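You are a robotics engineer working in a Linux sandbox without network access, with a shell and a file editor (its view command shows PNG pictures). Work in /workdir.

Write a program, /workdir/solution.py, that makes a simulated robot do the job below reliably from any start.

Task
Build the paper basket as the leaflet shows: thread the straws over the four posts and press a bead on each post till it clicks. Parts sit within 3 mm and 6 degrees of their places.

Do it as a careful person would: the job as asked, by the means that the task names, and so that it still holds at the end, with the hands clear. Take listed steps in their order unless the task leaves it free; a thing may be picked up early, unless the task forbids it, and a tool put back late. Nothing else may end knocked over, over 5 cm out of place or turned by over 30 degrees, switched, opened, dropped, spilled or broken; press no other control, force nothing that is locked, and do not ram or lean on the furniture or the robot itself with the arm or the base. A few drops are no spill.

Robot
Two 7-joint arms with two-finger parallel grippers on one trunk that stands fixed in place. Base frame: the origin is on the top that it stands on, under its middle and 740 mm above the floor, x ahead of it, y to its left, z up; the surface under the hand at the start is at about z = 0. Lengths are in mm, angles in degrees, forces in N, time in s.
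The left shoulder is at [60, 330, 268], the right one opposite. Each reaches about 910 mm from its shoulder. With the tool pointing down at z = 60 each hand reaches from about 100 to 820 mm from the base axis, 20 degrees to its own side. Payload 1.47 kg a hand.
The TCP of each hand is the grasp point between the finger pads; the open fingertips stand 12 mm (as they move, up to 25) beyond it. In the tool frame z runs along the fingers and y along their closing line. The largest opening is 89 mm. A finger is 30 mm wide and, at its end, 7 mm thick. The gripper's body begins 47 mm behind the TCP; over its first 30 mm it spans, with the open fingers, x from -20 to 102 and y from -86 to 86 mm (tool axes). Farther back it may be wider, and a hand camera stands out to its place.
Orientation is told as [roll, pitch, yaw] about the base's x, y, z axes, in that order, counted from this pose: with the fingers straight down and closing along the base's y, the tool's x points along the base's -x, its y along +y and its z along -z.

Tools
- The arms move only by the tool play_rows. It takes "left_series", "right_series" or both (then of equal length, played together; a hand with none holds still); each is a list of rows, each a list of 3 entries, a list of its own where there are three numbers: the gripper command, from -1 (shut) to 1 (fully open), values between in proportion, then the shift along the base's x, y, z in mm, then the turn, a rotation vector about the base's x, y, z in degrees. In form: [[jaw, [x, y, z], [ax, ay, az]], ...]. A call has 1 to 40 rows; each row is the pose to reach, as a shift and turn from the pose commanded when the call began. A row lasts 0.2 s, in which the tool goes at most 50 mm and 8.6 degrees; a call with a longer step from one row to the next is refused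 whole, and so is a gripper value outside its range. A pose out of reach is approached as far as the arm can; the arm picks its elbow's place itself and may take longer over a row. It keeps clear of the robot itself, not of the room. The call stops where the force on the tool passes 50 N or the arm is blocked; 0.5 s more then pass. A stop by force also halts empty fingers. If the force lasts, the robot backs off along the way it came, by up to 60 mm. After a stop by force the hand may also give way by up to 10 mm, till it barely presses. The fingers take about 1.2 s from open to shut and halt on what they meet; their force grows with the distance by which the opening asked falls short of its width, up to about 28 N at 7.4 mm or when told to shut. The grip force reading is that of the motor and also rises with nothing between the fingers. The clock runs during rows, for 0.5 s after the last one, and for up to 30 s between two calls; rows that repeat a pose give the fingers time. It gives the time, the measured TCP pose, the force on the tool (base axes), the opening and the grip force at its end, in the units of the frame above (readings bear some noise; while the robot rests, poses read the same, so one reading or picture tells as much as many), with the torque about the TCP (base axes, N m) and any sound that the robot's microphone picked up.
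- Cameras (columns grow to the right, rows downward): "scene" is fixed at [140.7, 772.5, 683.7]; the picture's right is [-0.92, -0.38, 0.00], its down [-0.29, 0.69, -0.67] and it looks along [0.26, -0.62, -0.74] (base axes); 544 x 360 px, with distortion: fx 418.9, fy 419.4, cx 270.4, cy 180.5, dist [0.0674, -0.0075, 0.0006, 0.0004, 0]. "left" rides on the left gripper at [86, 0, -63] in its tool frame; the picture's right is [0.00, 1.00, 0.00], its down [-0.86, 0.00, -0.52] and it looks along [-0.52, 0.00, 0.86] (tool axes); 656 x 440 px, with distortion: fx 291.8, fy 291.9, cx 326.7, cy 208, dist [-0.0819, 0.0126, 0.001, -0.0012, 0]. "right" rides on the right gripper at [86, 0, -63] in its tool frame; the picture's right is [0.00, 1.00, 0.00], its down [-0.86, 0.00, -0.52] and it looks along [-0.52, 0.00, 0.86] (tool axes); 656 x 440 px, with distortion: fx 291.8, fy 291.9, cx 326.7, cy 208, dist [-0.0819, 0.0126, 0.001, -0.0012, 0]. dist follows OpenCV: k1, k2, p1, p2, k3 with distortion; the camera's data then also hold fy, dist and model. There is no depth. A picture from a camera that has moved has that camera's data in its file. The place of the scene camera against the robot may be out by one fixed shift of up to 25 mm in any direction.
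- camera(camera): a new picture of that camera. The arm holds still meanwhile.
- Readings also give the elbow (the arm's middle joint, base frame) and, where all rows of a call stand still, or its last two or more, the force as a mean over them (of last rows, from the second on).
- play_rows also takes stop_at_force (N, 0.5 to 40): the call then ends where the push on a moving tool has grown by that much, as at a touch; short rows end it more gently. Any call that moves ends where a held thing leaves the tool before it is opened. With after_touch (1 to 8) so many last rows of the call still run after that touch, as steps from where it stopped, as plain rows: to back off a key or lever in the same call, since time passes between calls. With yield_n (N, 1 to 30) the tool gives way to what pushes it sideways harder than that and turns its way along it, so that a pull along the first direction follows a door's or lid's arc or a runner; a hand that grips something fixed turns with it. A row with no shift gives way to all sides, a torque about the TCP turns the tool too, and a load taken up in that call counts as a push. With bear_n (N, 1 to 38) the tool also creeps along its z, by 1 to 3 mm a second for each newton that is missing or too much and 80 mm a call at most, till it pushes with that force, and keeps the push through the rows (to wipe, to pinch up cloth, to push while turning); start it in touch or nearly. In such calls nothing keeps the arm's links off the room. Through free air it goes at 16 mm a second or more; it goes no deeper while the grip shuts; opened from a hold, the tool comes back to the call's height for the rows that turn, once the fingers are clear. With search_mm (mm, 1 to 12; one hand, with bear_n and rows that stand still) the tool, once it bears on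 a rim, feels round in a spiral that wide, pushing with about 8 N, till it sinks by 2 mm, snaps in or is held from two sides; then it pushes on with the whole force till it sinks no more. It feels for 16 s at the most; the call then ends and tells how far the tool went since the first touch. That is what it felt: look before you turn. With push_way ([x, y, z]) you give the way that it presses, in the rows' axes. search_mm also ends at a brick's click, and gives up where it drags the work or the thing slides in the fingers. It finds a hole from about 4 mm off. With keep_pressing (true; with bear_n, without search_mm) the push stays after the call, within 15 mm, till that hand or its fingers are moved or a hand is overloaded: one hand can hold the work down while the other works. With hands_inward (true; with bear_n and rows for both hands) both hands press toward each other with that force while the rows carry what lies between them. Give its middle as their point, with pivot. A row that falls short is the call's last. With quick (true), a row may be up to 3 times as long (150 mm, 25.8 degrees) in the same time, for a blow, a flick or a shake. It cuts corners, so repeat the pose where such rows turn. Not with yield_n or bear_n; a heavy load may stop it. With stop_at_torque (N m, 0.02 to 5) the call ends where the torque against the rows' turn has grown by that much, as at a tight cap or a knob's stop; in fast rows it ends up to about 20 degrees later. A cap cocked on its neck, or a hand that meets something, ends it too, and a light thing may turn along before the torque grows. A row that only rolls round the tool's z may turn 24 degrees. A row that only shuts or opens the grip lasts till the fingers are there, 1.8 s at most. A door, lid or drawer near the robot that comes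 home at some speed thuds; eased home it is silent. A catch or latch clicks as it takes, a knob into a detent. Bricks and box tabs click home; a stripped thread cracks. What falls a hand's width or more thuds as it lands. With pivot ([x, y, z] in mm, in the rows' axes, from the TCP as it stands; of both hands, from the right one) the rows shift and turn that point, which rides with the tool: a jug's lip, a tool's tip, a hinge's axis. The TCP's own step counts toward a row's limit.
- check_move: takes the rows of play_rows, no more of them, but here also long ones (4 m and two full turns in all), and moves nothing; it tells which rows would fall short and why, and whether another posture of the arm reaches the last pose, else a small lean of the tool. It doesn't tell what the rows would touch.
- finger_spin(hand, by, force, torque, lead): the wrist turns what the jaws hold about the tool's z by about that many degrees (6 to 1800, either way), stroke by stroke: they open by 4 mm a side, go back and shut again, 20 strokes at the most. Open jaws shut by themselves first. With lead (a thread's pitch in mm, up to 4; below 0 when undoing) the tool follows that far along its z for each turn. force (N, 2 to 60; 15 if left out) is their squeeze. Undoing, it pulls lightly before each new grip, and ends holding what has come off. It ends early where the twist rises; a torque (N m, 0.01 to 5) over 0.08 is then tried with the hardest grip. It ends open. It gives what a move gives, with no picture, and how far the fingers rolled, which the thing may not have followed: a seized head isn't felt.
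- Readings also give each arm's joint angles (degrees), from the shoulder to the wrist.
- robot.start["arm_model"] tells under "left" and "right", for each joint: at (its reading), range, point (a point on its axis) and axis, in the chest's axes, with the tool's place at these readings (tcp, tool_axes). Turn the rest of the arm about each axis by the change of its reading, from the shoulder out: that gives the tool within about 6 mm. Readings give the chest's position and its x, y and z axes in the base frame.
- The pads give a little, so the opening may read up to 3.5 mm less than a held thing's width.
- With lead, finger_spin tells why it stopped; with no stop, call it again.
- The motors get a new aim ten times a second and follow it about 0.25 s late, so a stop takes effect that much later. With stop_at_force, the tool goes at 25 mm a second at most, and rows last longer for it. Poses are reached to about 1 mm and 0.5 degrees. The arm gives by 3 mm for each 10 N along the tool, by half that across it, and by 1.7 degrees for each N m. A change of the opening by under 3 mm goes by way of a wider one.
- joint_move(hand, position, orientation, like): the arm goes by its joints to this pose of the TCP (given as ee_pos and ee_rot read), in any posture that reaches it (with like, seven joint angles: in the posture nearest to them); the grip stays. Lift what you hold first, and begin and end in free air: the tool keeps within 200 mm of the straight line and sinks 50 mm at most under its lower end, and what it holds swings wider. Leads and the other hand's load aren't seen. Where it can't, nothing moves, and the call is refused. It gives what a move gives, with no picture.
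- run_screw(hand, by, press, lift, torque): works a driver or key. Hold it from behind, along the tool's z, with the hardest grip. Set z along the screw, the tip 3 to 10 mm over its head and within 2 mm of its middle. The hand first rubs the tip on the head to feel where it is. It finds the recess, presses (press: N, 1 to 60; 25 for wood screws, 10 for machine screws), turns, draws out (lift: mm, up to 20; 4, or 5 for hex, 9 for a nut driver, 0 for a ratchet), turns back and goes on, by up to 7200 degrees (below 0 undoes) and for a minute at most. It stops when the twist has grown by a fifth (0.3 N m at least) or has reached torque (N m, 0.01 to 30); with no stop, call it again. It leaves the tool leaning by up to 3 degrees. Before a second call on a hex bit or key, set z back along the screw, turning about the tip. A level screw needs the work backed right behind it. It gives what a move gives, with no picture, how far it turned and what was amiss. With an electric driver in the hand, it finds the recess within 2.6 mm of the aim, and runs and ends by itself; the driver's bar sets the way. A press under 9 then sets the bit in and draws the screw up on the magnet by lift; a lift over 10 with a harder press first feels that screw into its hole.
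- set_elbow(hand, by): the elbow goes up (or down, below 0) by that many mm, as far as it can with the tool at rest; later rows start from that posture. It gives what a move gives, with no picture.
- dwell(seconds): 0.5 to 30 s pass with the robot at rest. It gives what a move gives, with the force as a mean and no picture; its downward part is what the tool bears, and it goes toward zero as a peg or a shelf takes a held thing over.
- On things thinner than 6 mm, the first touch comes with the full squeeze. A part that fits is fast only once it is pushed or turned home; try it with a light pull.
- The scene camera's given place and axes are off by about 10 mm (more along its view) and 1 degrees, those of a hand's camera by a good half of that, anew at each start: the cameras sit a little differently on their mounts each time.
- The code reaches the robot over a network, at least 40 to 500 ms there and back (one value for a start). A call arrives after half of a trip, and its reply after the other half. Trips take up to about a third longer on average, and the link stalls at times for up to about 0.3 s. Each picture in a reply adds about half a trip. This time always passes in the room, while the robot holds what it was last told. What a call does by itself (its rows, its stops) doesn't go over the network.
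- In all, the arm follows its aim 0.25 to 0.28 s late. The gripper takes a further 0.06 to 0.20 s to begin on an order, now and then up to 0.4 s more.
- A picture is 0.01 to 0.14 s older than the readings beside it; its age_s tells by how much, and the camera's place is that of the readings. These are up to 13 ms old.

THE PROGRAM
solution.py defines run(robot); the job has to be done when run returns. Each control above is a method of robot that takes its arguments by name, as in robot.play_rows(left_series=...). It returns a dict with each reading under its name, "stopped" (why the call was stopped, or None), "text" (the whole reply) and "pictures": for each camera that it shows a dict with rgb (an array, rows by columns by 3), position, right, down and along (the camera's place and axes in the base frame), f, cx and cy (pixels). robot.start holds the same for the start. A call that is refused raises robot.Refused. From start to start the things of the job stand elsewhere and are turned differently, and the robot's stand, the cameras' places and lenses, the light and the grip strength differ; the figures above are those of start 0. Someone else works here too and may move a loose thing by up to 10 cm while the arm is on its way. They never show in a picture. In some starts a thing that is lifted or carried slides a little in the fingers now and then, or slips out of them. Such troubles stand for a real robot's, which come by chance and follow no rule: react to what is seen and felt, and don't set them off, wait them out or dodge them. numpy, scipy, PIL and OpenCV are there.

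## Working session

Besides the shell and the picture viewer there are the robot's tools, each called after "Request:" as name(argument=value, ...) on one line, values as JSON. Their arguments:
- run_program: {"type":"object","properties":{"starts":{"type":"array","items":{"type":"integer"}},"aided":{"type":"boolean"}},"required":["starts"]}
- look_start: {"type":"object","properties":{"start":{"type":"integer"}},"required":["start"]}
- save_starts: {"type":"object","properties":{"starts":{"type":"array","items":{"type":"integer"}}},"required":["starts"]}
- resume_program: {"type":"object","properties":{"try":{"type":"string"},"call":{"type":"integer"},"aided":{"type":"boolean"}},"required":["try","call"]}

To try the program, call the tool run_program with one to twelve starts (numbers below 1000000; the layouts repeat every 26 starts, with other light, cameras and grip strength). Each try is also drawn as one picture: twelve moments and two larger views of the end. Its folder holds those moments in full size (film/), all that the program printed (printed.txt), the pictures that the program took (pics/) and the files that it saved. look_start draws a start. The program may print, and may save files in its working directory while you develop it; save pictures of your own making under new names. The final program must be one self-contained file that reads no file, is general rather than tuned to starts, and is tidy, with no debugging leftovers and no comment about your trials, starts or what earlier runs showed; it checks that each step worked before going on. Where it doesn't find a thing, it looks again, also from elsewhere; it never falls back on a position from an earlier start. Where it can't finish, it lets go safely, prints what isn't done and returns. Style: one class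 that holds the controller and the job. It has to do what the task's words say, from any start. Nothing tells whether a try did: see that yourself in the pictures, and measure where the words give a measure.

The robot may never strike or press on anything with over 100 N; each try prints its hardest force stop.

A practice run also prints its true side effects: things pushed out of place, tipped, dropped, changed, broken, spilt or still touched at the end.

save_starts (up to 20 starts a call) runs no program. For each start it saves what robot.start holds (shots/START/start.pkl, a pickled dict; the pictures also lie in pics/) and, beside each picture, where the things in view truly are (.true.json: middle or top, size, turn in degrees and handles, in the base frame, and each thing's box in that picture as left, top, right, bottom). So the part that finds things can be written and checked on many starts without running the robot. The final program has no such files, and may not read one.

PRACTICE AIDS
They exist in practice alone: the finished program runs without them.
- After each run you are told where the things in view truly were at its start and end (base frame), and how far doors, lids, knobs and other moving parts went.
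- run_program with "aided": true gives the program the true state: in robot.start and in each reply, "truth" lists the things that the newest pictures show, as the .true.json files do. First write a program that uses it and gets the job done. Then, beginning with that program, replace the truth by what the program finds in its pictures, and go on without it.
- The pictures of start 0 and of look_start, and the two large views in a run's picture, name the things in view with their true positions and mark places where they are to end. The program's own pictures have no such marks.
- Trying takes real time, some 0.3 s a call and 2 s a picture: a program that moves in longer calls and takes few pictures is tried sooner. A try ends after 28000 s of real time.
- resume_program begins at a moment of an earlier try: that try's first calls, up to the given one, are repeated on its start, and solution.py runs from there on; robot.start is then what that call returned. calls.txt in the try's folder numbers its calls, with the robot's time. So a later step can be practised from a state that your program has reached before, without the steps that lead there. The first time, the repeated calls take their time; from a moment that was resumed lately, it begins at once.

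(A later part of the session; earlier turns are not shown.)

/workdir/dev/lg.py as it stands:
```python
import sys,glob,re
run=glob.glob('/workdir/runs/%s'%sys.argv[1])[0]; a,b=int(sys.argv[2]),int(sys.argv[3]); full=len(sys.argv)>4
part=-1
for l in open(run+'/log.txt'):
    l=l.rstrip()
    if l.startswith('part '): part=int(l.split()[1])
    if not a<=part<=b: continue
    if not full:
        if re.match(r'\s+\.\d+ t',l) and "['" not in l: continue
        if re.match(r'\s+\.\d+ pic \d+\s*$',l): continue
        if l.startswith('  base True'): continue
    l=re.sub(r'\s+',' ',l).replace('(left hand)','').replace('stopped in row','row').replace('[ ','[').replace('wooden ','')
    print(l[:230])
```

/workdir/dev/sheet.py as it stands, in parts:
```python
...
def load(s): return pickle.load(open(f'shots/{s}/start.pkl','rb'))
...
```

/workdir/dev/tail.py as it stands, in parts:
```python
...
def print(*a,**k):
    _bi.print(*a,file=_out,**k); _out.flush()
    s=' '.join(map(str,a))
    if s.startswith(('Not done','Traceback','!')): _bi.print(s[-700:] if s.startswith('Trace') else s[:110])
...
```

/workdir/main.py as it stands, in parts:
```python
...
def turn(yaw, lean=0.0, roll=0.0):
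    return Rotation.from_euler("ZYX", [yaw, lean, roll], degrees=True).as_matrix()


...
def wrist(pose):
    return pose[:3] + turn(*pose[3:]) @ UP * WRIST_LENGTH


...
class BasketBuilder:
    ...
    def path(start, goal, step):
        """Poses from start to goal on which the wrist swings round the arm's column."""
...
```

```bash
cd /workdir && python3 dev/lg.py 018_start23 12 13
```

```text
part 12
 take bead [172.6 235. 7.5] 0.0 grip [170.6 225.7 29.6 -102.5 50. 0. ] shift 0 op 30.0 slant 1 cost 56.7
 LAY DOWN [-10.9 0. 20.6 -50. 0. ] 18.1
 .241 t468 [154.0, 112.7, 28.8] [0.0, 50.2, -102.3] Fz 1.3 op 18.1 force=3 ['row 12 : touch']
 .244 pic 55 ['bead [156. 119. 8.] y13.0 t0']
 take bead [156. 117.9 7.5] 0.0 grip [157.3 123.7 27. -102.5 0. 0. ] shift -6 op 30.0 slant 0 cost 6.0
! part 12: DROP in call 1 row 13/24
! part 12: a part slipped out of the fingers
 .256 pic 57 ['bead [57. 225. 8.] y8.0 t90']
 stray None
 take bead [183.3 291.3 7.5] 0.0 grip [186.1 282.2 29.6 -72.8 50. 0. ] shift 0 op 30.0 slant 1 cost 56.9
 LAY DOWN [-10.4 0. 21.1 -50. 0. ] 17.7
 .279 t554 [239.1, 173.2, 28.9] [0.3, 49.9, -72.8] Fz 0.4 op 17.7 force=3 ['row 12 : touch']
 take bead [236.3 179.8 7.5] 0.0 grip [234.3 171. 27. -102.8 0. 0. ] shift 9 op 30.0 slant 0 cost 45.8
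 .290 pic 68 ['HELD [9.9 -0.4 19.9] tilt 0']
 in hand [8.3 0. 20. 0. 0. ] [9.7 -0.1 20. -0. -0. ] 23/23@-0
! part 12: DROP in call 2 row 1/2
! part 12: a part slipped out of the fingers
 .296 pic 69 ['bead [462. 365. 8.] y15.0 t90']
 stray None
 take bead [461.8 363.8 7.5] 0.0 grip [461.6 369.8 27. -87.8 0. 0. ] shift -6 op 30.0 slant 0 cost 0.3
 .318 pic 78 ['HELD [-5.3 -0.4 17.1] tilt 91']
 in hand [-5.9 0. 18.5 0. 0. ] [-5.8 -0.2 18.5 -90. -0. ] 24/24@0
! part 12: DROP in call 2 row 1/2
! part 12: a part slipped out of the fingers
 .324 pic 79 ['bead [412. 469. 8.] y159.0 t90']
 stray None
 take bead [411.7 467.8 7.5] 0.0 grip [411.5 473.8 27. -87.8 0. 0. ] shift -6 op 30.0 slant 0 cost 0.3
 .346 pic 88 ['HELD [-4.9 0.7 19. ] tilt 91']
 in hand [-6.4 0. 19.5 0. 0. ] None 24/24@-0
! part 12: not mounted
 LAY DOWN [-6.4 0. 19.5 0. 0. ] 18.5
 .350 t728 [363.0, 350.6, 26.6] [0.0, 0.1, 77.2] Fz -0.4 op 18.5 force=3 ['row 19 : touch']
 .353 pic 89 ['bead [364. 355. 8.] y-35.0 t90']
 take bead [364.7 353.4 7.5] 0.0 grip [361.5 358.5 27. -57.8 0. 0. ] shift -6 op 30.0 slant 0 cost 29.5
 .361 pic 91 ['HELD [-7.7 -0.1 18.8] tilt 90']
 in hand [-6.2 0. 20.2 0. 0. ] None 16/24@0
! part 12: DROP in call 2 row 1/2
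! part 12: a part slipped out of the fingers
 .367 pic 92 ['bead [361. 341. 8.] y84.0 t90']
 stray None
 take bead [360.5 339.8 7.5] 0.0 grip [360.3 345.8 27. -87.9 0. 0. ] shift -6 op 30.0 slant 0 cost 0.3
 .389 pic 101 ['HELD [-4.5 0.5 17.8] tilt 90']
 in hand [-4.6 0. 19. 0. 0. ] None 17/24@0
! part 12: not mounted
 LAY DOWN [-4.6 0. 19. 0. 0. ] 15.2
 .393 t828 [363.4, 352.2, 158.3] [-0.1, -0.1, 76.9] Fz 0.3 op 0.0 force=3 ['row 3 : the held thing left the tool']
! part 12: a part slipped out of the fingers
 .398 pic 102 ['bead [363. 347. 8.] y79.0 t90']
 stray None
 take bead [363. 345.4 7.5] 0.0 grip [362.8 351.3 27. -87.9 0. 0. ] shift -6 op 30.0 slant 0 cost 0.3
 .420 pic 111 ['HELD [-4. -0.1 18.1] tilt 90']
 in hand [-5.8 0. 19.3 0. 0. ] None 16/24@-0
! part 12: not mounted
 LAY DOWN [-5.8 0. 19.3 0. 0. ] 15.2
 .424 t898 [362.1, 351.0, 26.8] [0.1, 0.0, 77.4] Fz 1.3 op 15.2 force=3 ['row 19 : touch']
 take bead [361.5 355.2 7.5] 0.0 grip [367.3 353.8 27. -192.9 0. 0. ] shift -6 op 25.0 slant 0 cost 10.3
 .435 pic 114 ['HELD [-5. -0.1 18.4] tilt 90']
 in hand [-6.8 0. 19.7 0. 0. ] [-6.2 -0.2 19.7 -90. -0. ] 24/24@0
! part 12: not mounted
 LAY DOWN [-6.2 -0.2 19.7 -90. -0. ] 16.3
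 .439 t929 [351.9, 369.3, 24.2] [-0.6, 65.1, 76.8] Fz 1.8 op 16.3 force=3 ['row 19 : touch']
 .442 pic 115 ['bead [350. 360. 8.] y-148.0 t180']
 take bead [349.5 358.4 7.5] 0.0 grip [350.8 364.2 27. -102.7 0. 0. ] shift -6 op 30.0 slant 0 cost 17.3
 .450 pic 117 ['HELD [-4.5 0.2 19.2] tilt 179']
 in hand [-5.6 0. 19.5 0. 0. ] [-4.2 -0.2 19.5 -0. 0. ] 24/24@-0
 .452 t960 [320.0, 296.8, 89.8] [0.1, -0.2, 77.3] Fz 0.9 op 17.1 force=3 ['row 23 : touch']
 .453 t961 [320.2, 296.9, 89.8] [0.1, -0.2, 77.3] Fz 1.0 op 17.1 force=6 ['row 3 : touch']
 .454 t963 [320.4, 297.0, 89.8] [0.1, -0.2, 77.4] Fz 1.9 op 16.4 force=10 ['row 4 : touch']
 .455 t965 [320.6, 296.7, 89.5] [0.1, -0.2, 77.4] Fz 1.2 op 16.4 force=14 ['row 5 : touch']
 pressed False -0.5
 .458 pic 118 ['basket base [359. 241. 38.] y-103.0 t0', 'black straw [348. 192. 46.] y-13.0 t0', 'black straw [370. 289. 24.] y167.0 t0', 'bead [321. 301. 70.] y33.0 t180']
 share 1.0
! part 12: a bead part does not show in its place
 stray (array([320.8, 301.5, 72.7]), np.float64(0.0), np.float64(0.0))
 .474 t1005 [321.8, 301.5, 102.3] [-0.1, 0.2, 77.2] Fz 0.5 op 0.2 force=3 ['row 14 : touch']
 .475 t1006 [322.3, 301.9, 102.1] [-0.1, 0.2, 77.2] Fz 1.3 op 0.2 force=6 ['row 3 : touch']
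 .476 t1008 [322.3, 301.8, 102.1] [-0.1, 0.2, 77.2] Fz 2.1 op 0.2 force=10 ['row 4 : touch']
 .477 t1010 [322.4, 302.0, 102.0] [-0.2, 0.2, 77.1] Fz 0.8 op 0.2 force=14 ['row 4 : touch']
 pressed False -1.0
 take bead [321.5 301.1 70.5] -102.9 grip [320.2 295.2 90. -282.9 0. 0. ] shift -6 op 30.0 slant 0 cost 0.3
 LAY DOWN [-6.4 0. 19. -90. 0. ] 16.9
 .486 t1028 [292.2, 363.8, 24.4] [0.5, 64.8, 77.6] Fz 0.6 op 16.9 force=3 ['row 13 : touch']
 .489 pic 125 ['black straw [371. 289. 47.] y168.0 t0', 'teal straw [311. 252. 58.] y-103.0 t0', 'bead [290. 355. 8.] y-12.0 t90']
 take bead [290.7 356.6 7.5] 0.0 grip [289.4 350.7 27. -282.9 0. 0. ] shift -6 op 30.0 slant 0 cost 2.4
 .501 pic 129 ['HELD [-4.2 0.3 16.3] tilt 90']
 in hand [-6.3 0. 19.7 0. 0. ] [-8.8 -0.3 19.7 -90. -0. ] 24/24@0
! part 12: not mounted
 LAY DOWN [-8.8 -0.3 19.7 -90. -0. ] 16.7
 .505 t1071 [351.2, 369.3, 24.3] [-0.6, 65.3, 76.6] Fz 1.6 op 16.3 force=3 ['row 19 : touch']
 take bead [349.4 360.1 7.5] 0.0 grip [350.7 366. 27. -102.9 0. 0. ] shift -6 op 30.0 slant 0 cost 17.3
 .516 pic 132 ['HELD [-4.8 -0.2 19.8] tilt 0']
 in hand [-5.9 0. 20.3 0. 0. ] [-4.6 -0.2 20.3 -0. 0. ] 24/24@-0
 .518 t1103 [320.8, 296.5, 91.8] [0.2, -0.3, 77.7] Fz -1.4 op 16.4 force=3 ['heard: snap', 'row 21 : touch']
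 pressed True 1.0
 share 1.0
part 13
 .522 left hand would fall short: row 16, 17, 18, 19, 20, 21, 22, 23, 24, 25, 26 (row 16: the arm would me
 .523 left hand would fall short: row 15, 16, 17, 18, 19, 20, 21, 22, 23 (row 15: the arm would meet the r
 take bead [56.9 225.6 7.5] 0.0 grip [50.4 218.7 29.6 -133.1 50. 0. ] shift 0 op 30.0 slant 0 cost 65.3
 LAY DOWN [-11.5 0. 21.9 -50. 0. ] 19.8
 .530 left hand would fall short: row 1, 2, 3, 4, 5, 6, 7, 8 (row 1: the arm would meet the robot's body;
 .531 left hand would fall short: row 1, 2, 3, 4, 5, 6, 7, 8 (row 1: the arm would meet the robot's body;
 .532 left hand would fall short: row 1, 2, 3, 4, 5, 6, 7, 8 (row 1: the arm would meet the robot's body;
 .533 left hand would fall short: row 1, 2, 3, 4, 5, 6, 7, 8 (row 1: the arm would meet the robot's body;
 .534 left hand would fall short: row 1, 2, 3, 4, 5, 6, 7, 8 (row 1: the arm would meet the robot's body;
 .535 left hand would fall short: row 1, 2, 3, 4, 5, 6, 7, 8 (row 1: the arm would meet the robot's body;
 .536 left hand would fall short: row 2, 3, 4, 5, 6, 7 (row 2: the arm would meet the robot's body; short
 .537 left hand would fall short: row 1, 2, 3, 4, 5, 6, 7, 8 (row 1: the arm would meet the robot's body;
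 .538 left hand would fall short: row 2, 3, 4, 5, 6, 7, 8 (row 2: the arm would meet the robot's body; sho
 .539 left hand would fall short: row 1, 2, 3, 4, 5, 6, 7, 8 (row 1: the arm would meet the robot's body;
 .540 left hand would fall short: row 1, 2, 3, 4, 5, 6, 7, 8 (row 1: the arm would meet the robot's body;
 .541 left hand would fall short: row 1, 2, 3, 4, 5, 6, 7, 8 (row 1: the arm would meet the robot's body;
 .542 left hand would fall short: row 1, 2, 3, 4, 5, 6, 7, 8 (row 1: the arm would meet the robot's body;
 .543 left hand would fall short: row 2, 3, 4, 5, 6, 7, 8 (row 2: the arm would meet the robot's body; sho
 .544 left hand would fall short: row 1, 2, 3, 4, 5, 6, 7, 8 (row 1: the arm would meet the robot's body;
 .545 left hand would fall short: row 1, 2, 3, 4, 5, 6, 7, 8 (row 1: the arm would meet the robot's body;
 .546 left hand would fall short: row 1, 2, 3, 4, 5, 6, 7, 8 (row 1: the arm would meet the robot's body;
 .547 left hand would fall short: row 2, 3, 4, 5, 6, 7, 8 (row 2: the arm would meet the robot's body; sho
 .548 left hand would fall short: row 1, 2, 3, 4, 5, 6, 7, 8 (row 1: the arm would meet the robot's body;
 .549 left hand would fall short: row 1, 2, 3, 4, 5, 6, 7, 8 (row 1: the arm would meet the robot's body;
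 .550 left hand would fall short: row 2, 3, 4, 5, 6, 7, 8 (row 2: the arm would meet the robot's body; sho
 .551 left hand would fall short: row 1, 2, 3, 4, 5, 6, 7, 8 (row 1: the arm would meet the robot's body;
 .552 left hand would fall short: row 2, 3, 4, 5, 6, 7, 8 (row 2: the arm would meet the robot's body; sho
 .553 left hand would fall short: row 1, 2, 3, 4, 5, 6, 7, 8 (row 1: the arm would meet the robot's body;
 .556 t1132 [90.3, 102.1, 29.6] [-0.3, 50.1, -173.2] Fz 0.5 op 19.8 force=3 ['row 12 : touch']
 .559 pic 135 ['bead [99. 103. 8.] y-31.0 t90']
 posture [48.2, -52.4, 79.4, 161.5, 8.3, 60.6, 108.7]
 posture now [3.1, -41.9, -2.4, 140.4, -1.4, 81.4, 1.6]
 take bead [97.5 103. 7.5] 0.0 grip [103.4 103.7 27. -173.1 0. 0. ] shift -6 op 30.0 slant 0 cost 0.4
 .570 pic 137 ['bead [321. 162. 101.] y37.0 t88']
 in hand [-6.1 0. 19.9 0. 0. ] None 19/24@-0
! part 13: not mounted
 LAY DOWN [-6.1 0. 19.9 0. 0. ] 20.0
 .574 t1168 [334.3, 144.5, 26.4] [0.0, -0.1, -103.4] Fz 1.3 op 20.0 force=3 ['row 19 : touch']
 .577 pic 138 ['bead [334. 139. 8.] y39.0 t90']
 take bead [333. 140.9 7.5] 0.0 grip [336.1 135.8 27. -238.3 0. 0. ] shift -6 op 25.0 slant 0 cost 24.0
 .585 pic 140 ['HELD [-3.2 -0.1 17.8] tilt 91']
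 in hand [-6. 0. 19.2 0. 0. ] [-4.9 -0.3 19.2 -90. -0. ] 24/24@0
! part 13: not mounted
 LAY DOWN [-4.9 -0.3 19.2 -90. -0. ] 16.9
 .589 t1209 [331.6, 122.8, 24.2] [-0.2, 65.1, -102.9] Fz 0.7 op 16.9 force=3 ['row 19 : touch']
 .592 pic 141 ['bead [333. 134. 8.] y-150.0 t180']
 take bead [332.5 132.6 7.5] 0.0 grip [333.9 138.4 27. -102.9 0. 0. ] shift -6 op 30.0 slant 0 cost 0.3
 .600 pic 143 ['HELD [-4.7 0.3 19.4] tilt 179']
 in hand [-6.2 0. 19.3 0. 0. ] [-5. -0.1 19.3 -0. 0. ] 24/24@-0
 .602 t1233 [301.1, 209.3, 89.7] [0.2, -0.2, -103.3] Fz 1.0 op 16.6 force=3 ['row 23 : touch']
 .603 t1234 [301.3, 209.1, 89.6] [0.2, -0.2, -103.3] Fz 1.3 op 16.6 force=6 ['row 3 : touch']
 .604 t1236 [301.9, 209.3, 89.6] [0.2, -0.2, -103.3] Fz 1.0 op 16.6 force=10 ['row 4 : touch']
 .605 t1237 [301.4, 209.5, 89.2] [0.2, -0.2, -103.3] Fz 2.9 op 16.6 force=14 ['row 5 : touch']
 pressed False -0.6
 .608 pic 144 ['blue straw [410. 230. 13.] y-103.0 t0', 'purple straw [312. 253. 35.] y-103.0 t0', 'black straw [349. 193. 24.] y-13.0 t0', 'teal straw [409. 230. 57.] y-102.0 t0', 'bead [300. 204. 70.] y-149.0 t180', 'bead [398. 
 share 1.0
! part 13: a bead part does not show in its place
 stray (array([300.6, 204.4, 72.9]), np.float64(0.0), np.float64(0.0))
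 .624 t1277 [300.6, 204.4, 102.4] [-0.2, 0.3, -102.5] Fz 0.5 op 0.0 force=3 ['row 14 : touch']
 .625 t1278 [301.3, 204.1, 102.3] [-0.2, 0.3, -102.5] Fz 0.4 op 0.0 force=6 ['row 3 : touch']
 .626 t1280 [302.0, 203.9, 102.3] [-0.2, 0.2, -102.5] Fz 1.7 op 0.0 force=10 ['row 4 : touch']
 .627 t1281 [301.5, 203.7, 102.2] [-0.2, 0.3, -102.6] Fz 2.2 op 0.0 force=14 ['row 5 : touch']
 pressed False -0.8
 take bead [300.4 204. 70.5] -102.8 grip [301.7 209.9 90. -102.8 0. 0. ] shift -6 op 30.0 slant 0 cost 0.3
 LAY DOWN [-6. 0. 19. -90. 0.] 16.5
 .636 t1299 [255.6, 149.0, 24.5] [-0.6, 64.7, -103.6] Fz 1.1 op 16.5 force=3 ['row 13 : touch']
 .639 pic 151 ['blue straw [312. 252. 14.] y-103.0 t0', 'bead [257. 158. 8.] y167.0 t90']
 take bead [256.8 156.4 7.5] 0.0 grip [258.2 162.3 27. -102.8 0. 0. ] shift -6 op 30.0 slant 0 cost 0.4
 .651 pic 155 ['HELD [-4.9 0.1 15.7] tilt 90']
 in hand [-6.3 0. 19. 0. 0. ] [-8.5 -0.4 19. -90. -0. ] 24/24@0
! part 13: not mounted
 LAY DOWN [-8.5 -0.4 19. -90. -0. ] 16.4
 .655 t1334 [319.5, 133.2, 24.2] [0.5, 65.1, -102.1] Fz 0.0 op 16.4 force=3 ['row 19 : touch']
 .658 pic 156 ['bead [321. 140. 8.] y127.0 t0']
 posture [-56.6, -45.1, 115.2, 124.1, -7.8, 80.7, 130.5]
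 posture now [3.7, -41.9, -2.9, 140.4, -1.7, 81.5, 1.8]
 take bead [320.3 138.7 7.5] 0.0 grip [321.6 144.6 27. -103. 0. 0. ] shift -6 op 30.0 slant 0 cost 1.2
 .669 pic 158 ['HELD [-4.7 -0.5 18.5] tilt 0']
 in hand [-5. 0. 18.7 0. 0. ] [-4.4 -0.1 18.7 -0. 0. ] 24/24@-0
 .671 t1364 [302.8, 208.8, 90.2] [-0.3, 0.1, -103.0] Fz 0.7 op 16.8 force=3 ['heard: snap', 'row 22 : touch']
 pressed True 1.0
 .674 pic 159 ['purple straw [410. 231. 36.] y-103.0 t0', 'bead [421. 280. 71.] y14.0 t0']
 share 1.0
```

```bash
cd /workdir && python3 dev/lg.py 018_start24 7 7 | awk '!/fall short/ || n++<3' | cut -c1-170; python3 dev/lg.py 018_start24 13 13 | cut -c1-170; python3 dev/lg.py 018_start26 0 0 | cut -c1-170
```

```text
part 7
 .161 left hand would fall short: row 13, 14, 15, 16, 17, 18 (row 13: the arm would meet the robot's body;
 .162 left hand would fall short: row 13, 14, 15, 16, 17, 18 (row 13: the arm would meet the robot's body;
 .163 left hand would fall short: row 12, 13, 14, 15, 16, 17, 18 (row 12: the arm would meet the robot's b
! part 7: a black part lies out of reach
 stray None
 take black [118.7 157.8 5.5] 59.2 grip [93.1 114.8 27. -300.8 0. 0. ] shift -50 op 26.0 slant 0 cost 44.8
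 LAY DOWN [-50.1 0. 21.6 0. 0. ] 13.3
 .201 t404 [93.6, 64.3, 47.0] [-0.2, 0.0, 59.2] Fz -0.7 op 0.0 force=3 ['row 11 : the held thing left the tool']
! part 7: a part slipped out of the fingers
 .206 pic 49 ['black straw [118. 105. 6.] y-121.0 t0']
 stray None
 take black [118.9 106.7 5.5] 59.3 grip [118.9 106.7 27. -300.7 0. 0. ] shift 0 op 26.0 slant 0 cost 2.3
 .228 pic 58 ['HELD [1.7 0.2 22.4] tilt 0']
 in hand [0.2 0. 21.6 0. 0. ] [1.3 0.4 22.9 0.4 -0.1] 49/63@1 49/63@0
 .231 t480 [346.9, 183.4, 69.8] [0.2, -0.4, -169.3] Fz 0.3 op 12.8 force=5 ['row 7 : touch']
 pressed True 0.4
 .234 pic 59 ['blue straw [290. 224. 14.] y-79.0 t0', 'black straw [348. 184. 47.] y11.0 t0']
 share 0.94
part 13
 take bead [229.3 329.9 7.5] 0.0 grip [230.4 331.7 31.1 -303.7 35. 0. ] shift 0 op 30.0 slant 1 cost 51.0
 LAY DOWN [-11.7 0. 20.6 -35. 0. ] 18.0
 .351 t744 [287.1, 371.2, 30.9] [-0.1, 35.0, 56.3] Fz 0.2 op 18.0 force=3 ['row 12 : touch']
 .354 pic 87 ['bead [286. 370. 8.] y-10.0 t0']
 posture [51.6, -50.5, -77.3, 148.9, -23.6, 76.5, -118.8]
 posture now [4.4, -41.8, -3.2, 140.3, -2.1, 81.6, 2.4]
 take bead [287.4 370.9 7.5] 0.0 grip [284. 365.9 27. -303.7 0. 0. ] shift -6 op 30.0 slant 0 cost 4.3
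! part 13: DROP in call 1 row 17/30
! part 13: a part slipped out of the fingers
 .369 pic 89 ['bead [332. 253. 16.] y126.0 t0']
 stray (array([332.1, 252.6, 15.7]), np.float64(0.0), np.float64(0.0))
 take bead [332.1 252.6 15.7] 0.0 grip [337.8 250.7 35.2 -198.4 0. 0. ] shift -6 op 25.0 slant 0 cost 56.9
 .382 t822 [337.3, 251.3, 66.2] [-0.3, -0.3, 161.7] Fz 0.0 op 25.3 force=4 ['row 8 : touch']
! part 13: the fingers missed a bead part
 .387 pic 95 ['basket base [339. 235. 38.] y-79.0 t0', 'blue straw [388. 244. 14.] y-78.0 t0', 'black straw [350. 186. 47.] y12.0 t0']
 stray (array([331.4, 253.8, 15.2]), np.float64(0.0), np.float64(0.0))
 take bead [331.4 253.8 15.2] 0.0 grip [323.4 249.8 34.7 -153.2 0. 0. ] shift 9 op 25.0 slant 0 cost 59.2
 .400 t871 [323.6, 249.7, 66.6] [0.4, 0.0, -153.5] Fz -0.4 op 25.3 force=4 ['row 8 : touch']
! part 13: the fingers missed a bead part
 .405 pic 101 ['blue straw [290. 228. 14.] y-79.0 t0', 'black straw [329. 285. 25.] y11.0 t0', 'purple straw [290. 227. 36.] y101.0 t0', 'purple straw [388. 247. 36.] y-7
 stray (array([330.8, 255.9, 15.3]), np.float64(0.0), np.float64(0.0))
 take bead [330.8 255.9 15.3] 0.0 grip [330.8 255.9 34.8 -258.5 0. 0. ] shift 0 op 30.0 slant 0 cost 62.5
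 LAY DOWN [-0.3 0. 19.4 0. 0. ] 18.1
 .423 t927 [319.6, 352.7, 26.4] [-0.1, 0.0, 101.6] Fz 1.1 op 18.1 force=3 ['row 13 : touch']
 .426 pic 107 ['bead [320. 353. 8.] y126.0 t0']
 take bead [319.3 354.1 7.5] 0.0 grip [320.5 348.2 27. -258.5 0. 0. ] shift -6 op 30.0 slant 0 cost 2.2
 .438 pic 111 ['HELD [-4.4 -0.3 18.9] tilt 0']
 in hand [-6.1 0. 19.4 0. 0. ] [-4.8 0.3 19.4 -0. -0. ] 24/24@-0
 .440 t970 [298.2, 182.5, 90.8] [-0.1, 0.3, -78.5] Fz 0.6 op 18.1 force=3 ['heard: snap', 'row 23 : touch']
 pressed True 0.9
 .443 pic 112 ['bead [299. 178. 71.] y-54.0 t0']
 share 1.0
part 0
 take blue [315.8 61. 5.5] 91.7 grip [315.8 61. 27. -268.3 0. 0. ] shift 0 op 26.0 slant 0 cost 2.0
 .21 pic 8 ['HELD [1.5 -0.4 22.2] tilt 0']
 in hand [-0.5 0. 22. 0. 0. ] [1.1 -0.3 22. -0.2 0.1] 58/63@-0
! part 0: DROP in call 2 row 1/1
! part 0: a part slipped out of the fingers
 .27 pic 9 ['blue straw [354. 227. 15.] y-95.0 t90']
 stray (array([353.9, 227. , 13.6]), np.float64(84.7), np.float64(0.1))
 take blue [353.9 227. 13.6] 84.7 grip [353.9 227. 35.1 -275.3 0. 0. ] shift 0 op 26.0 slant 0 cost 5.5
 LAY DOWN [-0.1 0. 20.6 -0.1 0. ] 11.2
 .48 pic 15 ['blue straw [97. 103. 7.] y-94.0 t90']
 take blue [97.3 105.9 5.5] 85.8 grip [97.3 105.9 27. -274.2 0. 0. ] shift 0 op 26.0 slant 0 cost 2.0
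 .60 pic 19 ['HELD [2.5 -0. 21.1] tilt 90']
 in hand [-0.9 0. 22. 0. 0. ] None 16/63@-11 15/63@-11
! part 0: not mounted
 LAY DOWN [-0.9 0. 22. 0. 0. ] 10.8
 take blue [98.6 103.4 5.5] 83.5 grip [98.6 103.4 27. -276.5 0. 0. ] shift 0 op 26.0 slant 0 cost 0.0
 .75 pic 22 ['HELD [3.3 -0.2 20.7] tilt 90', 'black straw [144. 88. 6.] y-67.0 t0']
 in hand [0.3 0. 22.1 0. 0. ] None 14/63@-12 19/63@-12
! part 0: not mounted
 LAY DOWN [0.3 0. 22.1 0. 0. ] 10.9
 .82 pic 23 ['blue straw [85. 103. 6.] y-97.0 t0', 'black straw [147. 89. 6.] y-67.0 t0']
 take blue [85.4 104.9 5.5] 83.4 grip [85.4 104.9 27. -276.6 0. 0. ] shift 0 op 26.0 slant 0 cost 0.0
 .90 pic 25 ['HELD [1.8 0.1 21.6] tilt 0']
 in hand [-0.4 0. 21.7 0. 0. ] [1. -0.2 21.7 -0.2 -0.1] 57/63@-0
 .93 t221 [372.8, 227.1, 35.2] [0.0, 0.0, 83.4] Fz 1.9 op 12.8 force=5 ['row 15 : touch']
 pressed True 0.0
 .96 pic 26 ['blue straw [373. 226. 14.] y-97.0 t0']
 share 0.78
```

```bash
cd /workdir && cat dev/off.py | head -60; ls runs/018_start22/pics | sed -n 50,62p; grep -n "^ *\.2\(1[89]\|2[0-6]\) " runs/018_start22/log.txt | cut -c1-200
```

```text
"""offline replay helpers"""
import pickle,glob,sys,importlib,cv2,numpy as np
sys.path.insert(0,'/workdir')
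import main as M
np.set_printoptions(suppress=True,linewidth=200,precision=2)
class Fake:
    def __init__(s,run):
        s.log=pickle.load(open(run+'/log.pkl','rb')); s.files=sorted(glob.glob(run+'/pics/*_left.png'))
        s.cams=[i for i,e in enumerate(s.log) if e[0]=='camera' and e[1].get('camera')=='left']
        s.start=s.log[0][2]; s.Refused=Exception
    def camera(s,camera):
        rep=dict(s.log[s.cams[s.k-1]][2]); p=dict(rep['pictures']['left']); p['rgb']=cv2.imread(s.files[s.k])[...,::-1].copy()
        return {'pictures':{'left':p}}
def load(run):
    f=Fake(run); b=M.BasketBuilder(f); return f,b
def view(b,k):
    f=b.robot; f.k=k; i=f.cams[k-1]
    while 'left_ee_pos' not in f.log[i][2]: i-=1
    b.reading=f.log[i][2]
    return b.look()
def draw(b,v,pts,box=None,sc=5,extra=None,gamma=0.7):
    im=(np.clip(v.image*0.6,0,1)**gamma*255).astype(np.uint8)[...,::-1]
    px=b.project(v,pts)
    if box is None:
        c=px.mean(0).astype(int); box=(c[0]-45,c[1]-45,c[0]+45,c[1]+45)
    x0,y0,x1,y1=box
    im=cv2.copyMakeBorder(im,100,100,100,100,0)
    c=cv2.resize(im[y0+100:y1+100,x0+100:x1+100],None,fx=sc,fy=sc,interpolation=cv2.INTER_CUBIC)
    for P,col in ((px,(0,0,255)),(extra,(0,255,0))):
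        if P is None: continue
        for p in P: cv2.circle(c,tuple(((p-[x0,y0]+0.5)*sc-0.5).round().astype(int).tolist()),1,col,-1)
    return c[::-1,::-1].copy()
import re
from types import SimpleNamespace
def nums(s): return np.array([float(x) for x in re.findall(r'-?\d+\.?\d*(?:e-?\d+)?',s)])
def hovers(run,parts=range(14)):
    """yield builder, view, record for each in-hand picture of an aided run"""
    f,b=load(run); part=0; k=None; recs=[]
    for l in open(logfile(run)):
        if l.startswith('calibration'): cal=nums(l.split(']')[0])
        elif l.startswith('part '): part=int(l.split()[1])
        elif re.match(r'\s+\.\d+ pic',l): k=int(l.split()[2])
        elif l.startswith('  in hand'): recs.append((part,k,nums(l.split(']')[0])))
    b.mount_error=cal[3:]
    for part,k,guess in recs:
        if part not in parts: continue
        b.held=None; v=view(b,k); T=f.log[f.cams[k-1]][2]['truth']
        tb=[t for t in T if t['name']=='basket base']
        if not tb: continue
        base=np.array([*tb[0]['centre'][:2],tb[0]['yaw']],float)
        H=[((np.array(t['centre'])-v.pose[:3])@v.axes,t) for t in T]
        h,t=min(H,key=lambda a:np.linalg.norm(a[0]-[0,0,20]))
        kind='bead' if part>=10 else M.LAYERS[part//2]
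        b.base=base; b.placed=[placed(b,i) for i in range(part)]
        b.held=SimpleNamespace(kind=kind,place=np.r_[guess[:3],0,0],half=M.BEAD_HALF if part>=10 else M.STRAW_HALF,width=13,felt=False)
        v.hand.append(b.held_box(v.pose,1.0))
        yield b,v,SimpleNamespace(run=run[-10:],part=part,k=k,kind=kind,guess=guess,true=h,base=base,thing=t)
def placed(b,i): return M.leaflet_steps()[i]
def show(b,v,sc=2,gamma=0.7,box=None):
    m,res=b.last_fit; _,pts,px,out=m[0]
109_left.png
120_left.json
120_left.png
127_left.json
127_left.png
133_left.json
133_left.png
140_left.json
140_left.png
143_left.json
143_left.png
149_left.json
149_left.png
284:      .219 t471 [477.4, 245.4, 121.6] [0.1, 0.3, -82.9] Fz -1.4 op 26.1 
285:      .220 pic 55 
288:      .221 t477 [474.9, 242.8, 33.3] [0.5, 0.3, -83.9] Fz -0.5 op 26.1 force=4 ['stopped in row 10 (left hand): touch']
289:      .222 t478 [475.1, 242.7, 33.4] [0.0, 0.1, -83.9] Fz 0.7 op 26.1 
290:      .223 t480 [474.4, 242.8, 120.5] [0.1, 0.1, -83.8] Fz -0.1 op 26.1 
292:      .224 t481 [475.4, 243.2, 169.8] [0.2, 0.1, -83.8] Fz 0.3 op 26.1 
293:      .225 t483 [384.7, 234.3, 189.5] [-0.1, 14.7, -106.3] Fz -0.6 op 26.1 
294:      .226 pic 56 ['leaflet [592. 195. 133.] y-96.0 t0']
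```

```bash
cd /workdir && python3 - <<'E'
import pickle,glob,cv2,numpy as np
L=pickle.load(open('runs/018_start24/log.pkl','rb'))
print(L[159][0],L[159][2].get('left_joint angles'),L[158][2].get('left_joint angles'),L[159][2].get('left_ee_pos'),L[159][2].get('left_ee_rot'))
print(L[161][2]['text'][:700])
f=sorted(glob.glob('runs/018_start22/pics/*_left.png'),key=lambda s:int(s.split('/')[-1].split('_')[0]))
print(len(f),f[54:57])
im=np.hstack([cv2.imread(f[55]),cv2.imread(f[47])]); cv2.imwrite('dev/a.png',im)
E
```

```text
play_rows [-26.2, -38.2, 39.5, 162.9, 29.5, 52.9, -1.9] [-28.7, -27.1, 45.8, 166.2, 32.3, 38.3, -2.2] [325.7, 281.1, 119.8] [-0.2, -0.5, -169.5]
left hand would fall short: row 13, 14, 15, 16, 17, 18 (row 13: the arm would meet the robot's body; short by 32.0 mm and 6.0 degrees; no clear posture reaches the last pose from here)
109 ['runs/018_start22/pics/261_left.png', 'runs/018_start22/pics/264_left.png', 'runs/018_start22/pics/270_left.png']
```

View /workdir/dev/a.png

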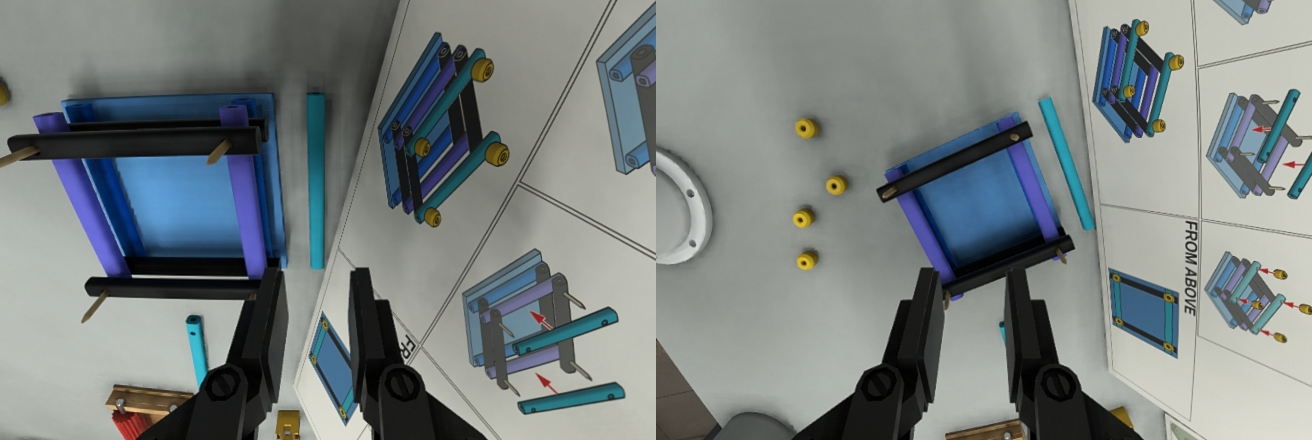

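```bash
cd /workdir && python3 dev/lg.py 018_start25 8 8 f | cut -c1-150; grep -n leaflet runs/018_start25/log.txt | cut -c1-60,100-300 | head; python3 - <<'E'
import glob,json,pickle
for s in sorted(glob.glob('/workdir/shots/*'))[:30]:
    seen={}
    for f in glob.glob(s+'/pics/*.true.json'):
        T=json.load(open(f)); T=T if isinstance(T,list) else T.get('things',T)
        for t in T:
            if 'leaflet' in t['name']: seen[tuple(t['centre'])]=t
    print(s[-3:],[(t['centre'],t.get('size'),t.get('yaw')) for t in seen.values()])
E
```

```text
part 8
 .139 t304 [408.3, 429.2, 119.9] [-0.1, -0.2, -93.5] Fz -0.3 op 26.2
 .140 pic 33
 base True [345.9 253.5 -90.4] 152/157
 take teal [407.3 427.6 5.5] 86.6 grip [407.3 427.6 27. -93.4 0. 0. ] shift 0 op 26.0 slant 0 cost 1.0
 .141 t310 [407.2, 427.4, 27.4] [-0.2, -0.2, -93.6] Fz 1.6 op 26.2 force=4
 .142 t312 [407.3, 427.5, 27.5] [-0.1, -0.1, -93.5] Fz -0.5 op 13.4
 .143 t314 [407.4, 427.7, 119.9] [-0.1, -0.1, -93.6] Fz 0.0 op 13.4
! part 8: DROP in call 1 row 4/7
 .144 t319 [401.8, 319.6, 119.8] [-0.2, 0.0, -91.9] Fz -0.5 op 0.0
 .145 t321 [401.8, 319.6, 119.8] [-0.2, 0.0, -91.9] Fz 0.2 op 25.9
 .146 t323 [403.0, 320.0, 141.4] [-0.2, 0.0, -91.9] Fz 0.2 op 25.9
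! part 8: a part slipped out of the fingers
 .147 t324 [402.7, 320.1, 170.8] [-0.1, 0.0, -91.9] Fz -0.9 op 25.9
 .148 t326 [347.1, 254.0, 190.2] [0.3, 15.1, -104.6] Fz 0.0 op 25.9
 .149 pic 34 ['teal straw [436. 314. 6.] y-84.0 t0']
 base True [346.1 252.1 -90.5] 236/242
 .150 t334 [337.2, 264.2, 170.3] [0.0, -0.1, -55.0] Fz -0.4 op 25.9
 .151 pic 35
 .152 t338 [355.7, 264.6, 169.5] [-0.2, -0.1, -125.2] Fz 0.1 op 25.9
 .153 pic 36
 .154 t342 [361.0, 246.8, 169.5] [-0.2, -0.1, 165.0] Fz 0.4 op 25.9
 .155 pic 37
 .156 t347 [347.0, 236.7, 170.1] [0.1, -0.2, 94.9] Fz 0.7 op 25.9
 .157 pic 38
 .158 t351 [331.6, 245.3, 170.1] [-0.2, -0.2, 24.9] Fz -1.0 op 25.9
 .159 pic 39
 stray None
 .160 t360 [290.6, 430.7, 220.5] [0.2, -0.1, -89.9] Fz 1.0 op 25.9
 .161 pic 40
 .162 t365 [291.5, 92.0, 219.3] [0.2, 0.0, -90.0] Fz 0.9 op 25.9
 .163 pic 41
 .165 t372 [433.0, 337.6, 121.1] [-0.1, -0.1, -84.2] Fz -1.3 op 25.9
 .166 pic 42
 base True [346.6 253.3 -90.1] 121/140
 take teal [435.4 312.9 5.5] 95.3 grip [433. 337.8 27. -84.7 0. 0. ] shift -25 op 26.0 slant 0 cost 41.3
 .167 t379 [433.4, 337.9, 26.4] [0.2, 0.0, -84.6] Fz -0.8 op 25.9 force=4
 .168 t381 [433.6, 337.7, 26.7] [0.1, 0.0, -84.6] Fz -0.5 op 13.4
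 .169 t383 [433.8, 339.2, 119.6] [0.1, 0.0, -84.7] Fz -0.5 op 13.4
 LAY DOWN [-24.9 0. 21.2 0. 0. ] 13.4
 .171 t386 [371.5, 440.6, 119.3] [0.2, -0.1, -64.4] Fz -0.3 op 12.8
 .172 t391 [373.1, 438.1, 26.5] [0.2, -0.1, -64.5] Fz 1.0 op 12.8 force=3 ['row 13 : touch']
 .173 t392 [373.1, 438.1, 26.4] [0.2, -0.1, -64.5] Fz 0.5 op 26.0
 .174 t394 [372.9, 439.9, 120.8] [0.2, 0.0, -64.5] Fz 1.0 op 26.0
 .175 pic 43 ['teal straw [383. 417. 6.] y-64.0 t0', 'leaflet [577. 172. 133.] y-83.0 t0']
 .177 t397 [385.0, 414.7, 120.1] [-0.1, 0.0, -65.0] Fz -0.3 op 26.0
 .178 pic 44
 base True [346.3 253.2 -90.3] 88/95
 take teal [384.1 415.6 5.5] 115.0 grip [384.1 415.6 27. -65. 0. 0. ] shift 0 op 26.0 slant 0 cost 0.0
 .179 t403 [384.3, 415.0, 26.4] [-0.1, 0.0, -64.9] Fz -0.9 op 26.0 force=4
 .180 t405 [384.1, 415.1, 26.3] [-0.1, 0.0, -64.9] Fz 0.4 op 13.0
 .181 t407 [384.4, 416.3, 120.0] [-0.1, -0.2, -64.9] Fz -0.2 op 13.0
 .182 t409 [382.8, 252.6, 121.0] [0.0, 0.0, -90.4] Fz 0.1 op 13.0
 .183 pic 45 ['HELD [2.4 0.2 21. ] tilt 0']
 base True [346.4 251.6 -90.4] 219/221
 in hand [0.4 0. 20.8 0. 0. ] [2.1 -0.1 20.8 0.3 0.2] 62/63@0
 .184 t411 [396.8, 249.0, 120.2] [-0.2, -0.3, -90.4] Fz -0.1 op 13.0
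 .185 t415 [397.8, 249.2, 88.4] [-0.1, -0.4, -90.4] Fz -0.1 op 13.0 force=3
 .186 t417 [396.9, 249.2, 78.3] [-0.1, -0.3, -90.3] Fz 0.6 op 13.0 force=5 ['row 4 : touch']
 pressed True -0.0
 .187 t419 [396.9, 249.2, 78.2] [-0.1, -0.4, -90.4] Fz 0.3 op 26.1
 .188 t420 [398.0, 250.7, 119.2] [0.0, -0.3, -90.3] Fz -0.1 op 26.1
 .189 pic 46 ['teal straw [397. 251. 58.] y-90.0 t0']
 base True [347.4 252.2 -90.6] 228/238
 share 1.0
231:      .175 pic 43 ['teal straw [383. 417.   6.] y-64.0 t']
s/0 [([565.0, 289.0, 133.0], [420.0, 193.0, 265.0], -100.0)]
s/1 []
/10 []
/11 []
/12 [([574.0, 221.0, 133.0], [420.0, 193.0, 265.0], -88.0)]
/13 [([587.0, 183.0, 133.0], [420.0, 193.0, 265.0], -89.0)]
/14 []
/15 []
/16 []
/17 [([585.0, 254.0, 133.0], [420.0, 193.0, 265.0], -98.0)]
/18 []
/19 []
s/2 []
/20 [([560.0, 194.0, 133.0], [420.0, 193.0, 265.0], -93.0)]
/21 []
/22 []
/23 [([605.0, 232.0, 133.0], [420.0, 193.0, 265.0], -97.0)]
/24 []
/25 [([569.0, 173.0, 133.0], [420.0, 193.0, 265.0], -81.0)]
s/3 []
s/4 []
s/5 [([617.0, 171.0, 133.0], [420.0, 193.0, 265.0], -94.0)]
s/6 []
s/7 []
s/8 []
s/9 [([583.0, 175.0, 133.0], [420.0, 193.0, 265.0], -81.0)]
```

```bash
cd /workdir && python3 - <<'E'
import pickle,numpy as np,sys
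sys.path.insert(0,'.')
import main as M
from scipy.spatial.transform import Rotation as R
L=pickle.load(open('runs/018_start24/log.pkl','rb'))
for i in range(158,203):
    n,kw,r=L[i]
    if 'left_ee_pos' in r: last=r; print(i,r['left_ee_pos'],r['left_ee_rot'],r['left_joint angles'])
    if n=='check_move':
        row=kw['left_series'][-1]; p=np.array(last['left_ee_pos'])+row[1]
        rl,le,ya=last['left_ee_rot']; e=R.from_matrix(R.from_rotvec(row[2],degrees=True).as_matrix()@M.turn(ya,le,rl)).as_euler('ZYX',degrees=True)
        pose=np.r_[p,e]
        print(i,'check',pose.round(0),'wrist',M.wrist(pose).round(0),len(kw['left_series']),r['text'][27:45],r['text'].split('(')[-1][:110])
E
```

```text
158 [326.9, 281.5, 68.1] [0.1, -0.4, -169.5] [-28.7, -27.1, 45.8, 166.2, 32.3, 38.3, -2.2]
159 [325.7, 281.1, 119.8] [-0.2, -0.5, -169.5] [-26.2, -38.2, 39.5, 162.9, 29.5, 52.9, -1.9]
161 check [-29. -15.  27.  90.  -0.  -0.] wrist [-30. -16. 197.] 18  row 13, 14, 15, 1 row 13: the arm would meet the robot's body; short by 32.0 mm and 6.0 degrees; no clear posture reaches the la
162 check [-29. -15.  27.  90.  -0.  -0.] wrist [-30. -16. 197.] 18  row 13, 14, 15, 1 row 13: the arm would meet the robot's body; short by 32.0 mm and 6.0 degrees; no clear posture reaches the la
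163 check [-29.  10.  27.  90.  -0.  -0.] wrist [-30.   9. 197.] 18  row 12, 13, 14, 1 row 12: the arm would meet the robot's body; short by 10.0 mm and 2.0 degrees; no clear posture reaches the la
164 check [-29.  35.  27.  90.  -0.  -0.] wrist [-30.  34. 197.] 18  row 12, 13, 14, 1 row 12: the arm would meet the robot's body; short by 12.0 mm and 2.0 degrees; no clear posture reaches the la
165 check [-29. -40.  27.  90.  -0.  -0.] wrist [-30. -41. 197.] 19  row 15, 16, 17, 1 row 15: the arm would meet the robot's body; short by 43.0 mm and 7.0 degrees; no clear posture reaches the la
166 check [-29. -65.  27.  90.  -0.  -0.] wrist [-30. -66. 197.] 20  row 16, 17, 18, 1 row 16: the arm would meet the robot's body; short by 40.0 mm and 6.0 degrees; no clear posture reaches the la
167 check [-29. -40.  27.  90.  -0.  -0.] wrist [-30. -41. 197.] 19  row 15, 16, 17, 1 row 15: the arm would meet the robot's body; short by 43.0 mm and 7.0 degrees; no clear posture reaches the la
168 check [-29. -65.  27.  90.  -0.  -0.] wrist [-30. -66. 197.] 20  row 16, 17, 18, 1 row 16: the arm would meet the robot's body; short by 40.0 mm and 6.0 degrees; no clear posture reaches the la
169 check [-29.  10.  27.  90.  -0.  -0.] wrist [-30.   9. 197.] 18  row 12, 13, 14, 1 row 12: the arm would meet the robot's body; short by 10.0 mm and 2.0 degrees; no clear posture reaches the la
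170 check [-29.  35.  27.  90.  -0.  -0.] wrist [-30.  34. 197.] 18  row 12, 13, 14, 1 row 12: the arm would meet the robot's body; short by 12.0 mm and 2.0 degrees; no clear posture reaches the la
171 check [-29.  10.  27. -90.  -0.  -0.] wrist [-28.  10. 197.] 23  row 17, 18, 19, 2 row 17: the arm would meet the robot's body; short by 19.0 mm and 10.0 degrees; no clear posture reaches the l
172 check [-29.  35.  27. -90.  -0.  -0.] wrist [-28.  35. 197.] 23  row 17, 18, 19, 2 row 17: the arm would meet the robot's body; short by 22.0 mm and 12.0 degrees; no clear posture reaches the l
173 check [-29.  10.  27. -90.  -0.  -0.] wrist [-28.  10. 197.] 23  row 17, 18, 19, 2 row 17: the arm would meet the robot's body; short by 19.0 mm and 10.0 degrees; no clear posture reaches the l
174 check [-29.  35.  27. -90.  -0.  -0.] wrist [-28.  35. 197.] 23  row 17, 18, 19, 2 row 17: the arm would meet the robot's body; short by 22.0 mm and 12.0 degrees; no clear posture reaches the l
175 [324.8, 281.5, 169.4] [-0.2, -0.5, -169.5] [-26.5, -44.9, 35.0, 158.1, 26.6, 64.3, -2.1]
176 [339.2, 232.7, 190.2] [-0.1, 15.0, -109.4] [-36.2, -60.0, 57.2, 150.5, 34.3, 71.0, 63.1]
178 [331.0, 244.2, 170.6] [-0.2, -0.1, -59.3] [-46.9, -62.3, 55.3, 153.1, 48.0, 79.4, 96.0]
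180 [348.4, 243.1, 169.8] [-0.3, -0.2, -129.2] [-38.1, -46.2, 50.4, 151.9, 37.1, 67.2, 36.0]
182 [353.3, 227.0, 170.7] [-0.3, -0.3, 160.7] [-23.8, -36.1, 41.1, 151.5, 26.1, 60.2, -21.7]
184 [338.4, 217.4, 169.6] [-0.5, -0.2, 90.9] [-7.2, -34.3, 28.4, 154.5, 18.2, 57.3, -82.2]
186 [324.2, 227.5, 170.0] [-0.2, -0.2, 20.6] [8.7, -35.3, 12.2, 157.6, 8.4, 57.1, -145.2]
188 [289.8, 430.1, 220.3] [-0.3, 0.2, -90.0] [-66.2, -56.0, 33.9, 153.8, 27.8, 78.6, 38.4]
190 [289.4, 90.8, 219.6] [-0.2, -0.2, -90.0] [-38.7, -72.7, 57.8, 138.2, 54.7, 97.0, 85.9]
192 check [ 92. 114.  27.  59.  -0.  -0.] wrist [ 91. 114. 197.] 31  every row is in reach
193 [91.8, 113.2, 119.8] [-0.2, 0.0, 58.6] [37.5, -64.6, 49.0, 170.0, 45.9, 71.1, -75.9]
195 [93.0, 114.7, 27.0] [-0.1, -0.1, 59.2] [61.4, -24.1, 30.9, 178.4, 28.9, 25.4, -57.2]
196 [93.0, 114.8, 27.0] [-0.2, -0.1, 59.2] [61.4, -24.2, 30.9, 178.4, 28.9, 25.4, -57.2]
197 [92.7, 114.9, 119.4] [-0.1, -0.1, 59.2] [61.2, -50.7, 24.2, 172.8, 22.0, 57.3, -56.0]
198 check [74. 61. 27. 59. -0. -0.] wrist [ 73.  60. 197.] 7  row 7 (row 7: the row 7: the arm would meet the robot's body; short by 13.0 mm and 0.0 degrees; no clear posture reaches the las
199 check [93. 65. 27. 59. -0. -0.] wrist [ 93.  65. 197.] 7  every row is in reach
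200 [93.6, 64.8, 119.4] [-0.2, 0.0, 59.2] [57.4, -35.6, 28.1, 164.7, 21.0, 49.5, -53.9]
201 [93.6, 64.3, 47.0] [-0.2, 0.0, 59.2] [55.3, -18.8, 33.3, 168.9, 21.3, 28.6, -52.4]
202 [93.6, 64.4, 46.8] [-0.2, -0.1, 59.2] [55.3, -18.7, 33.3, 168.9, 21.3, 28.5, -52.4]
```

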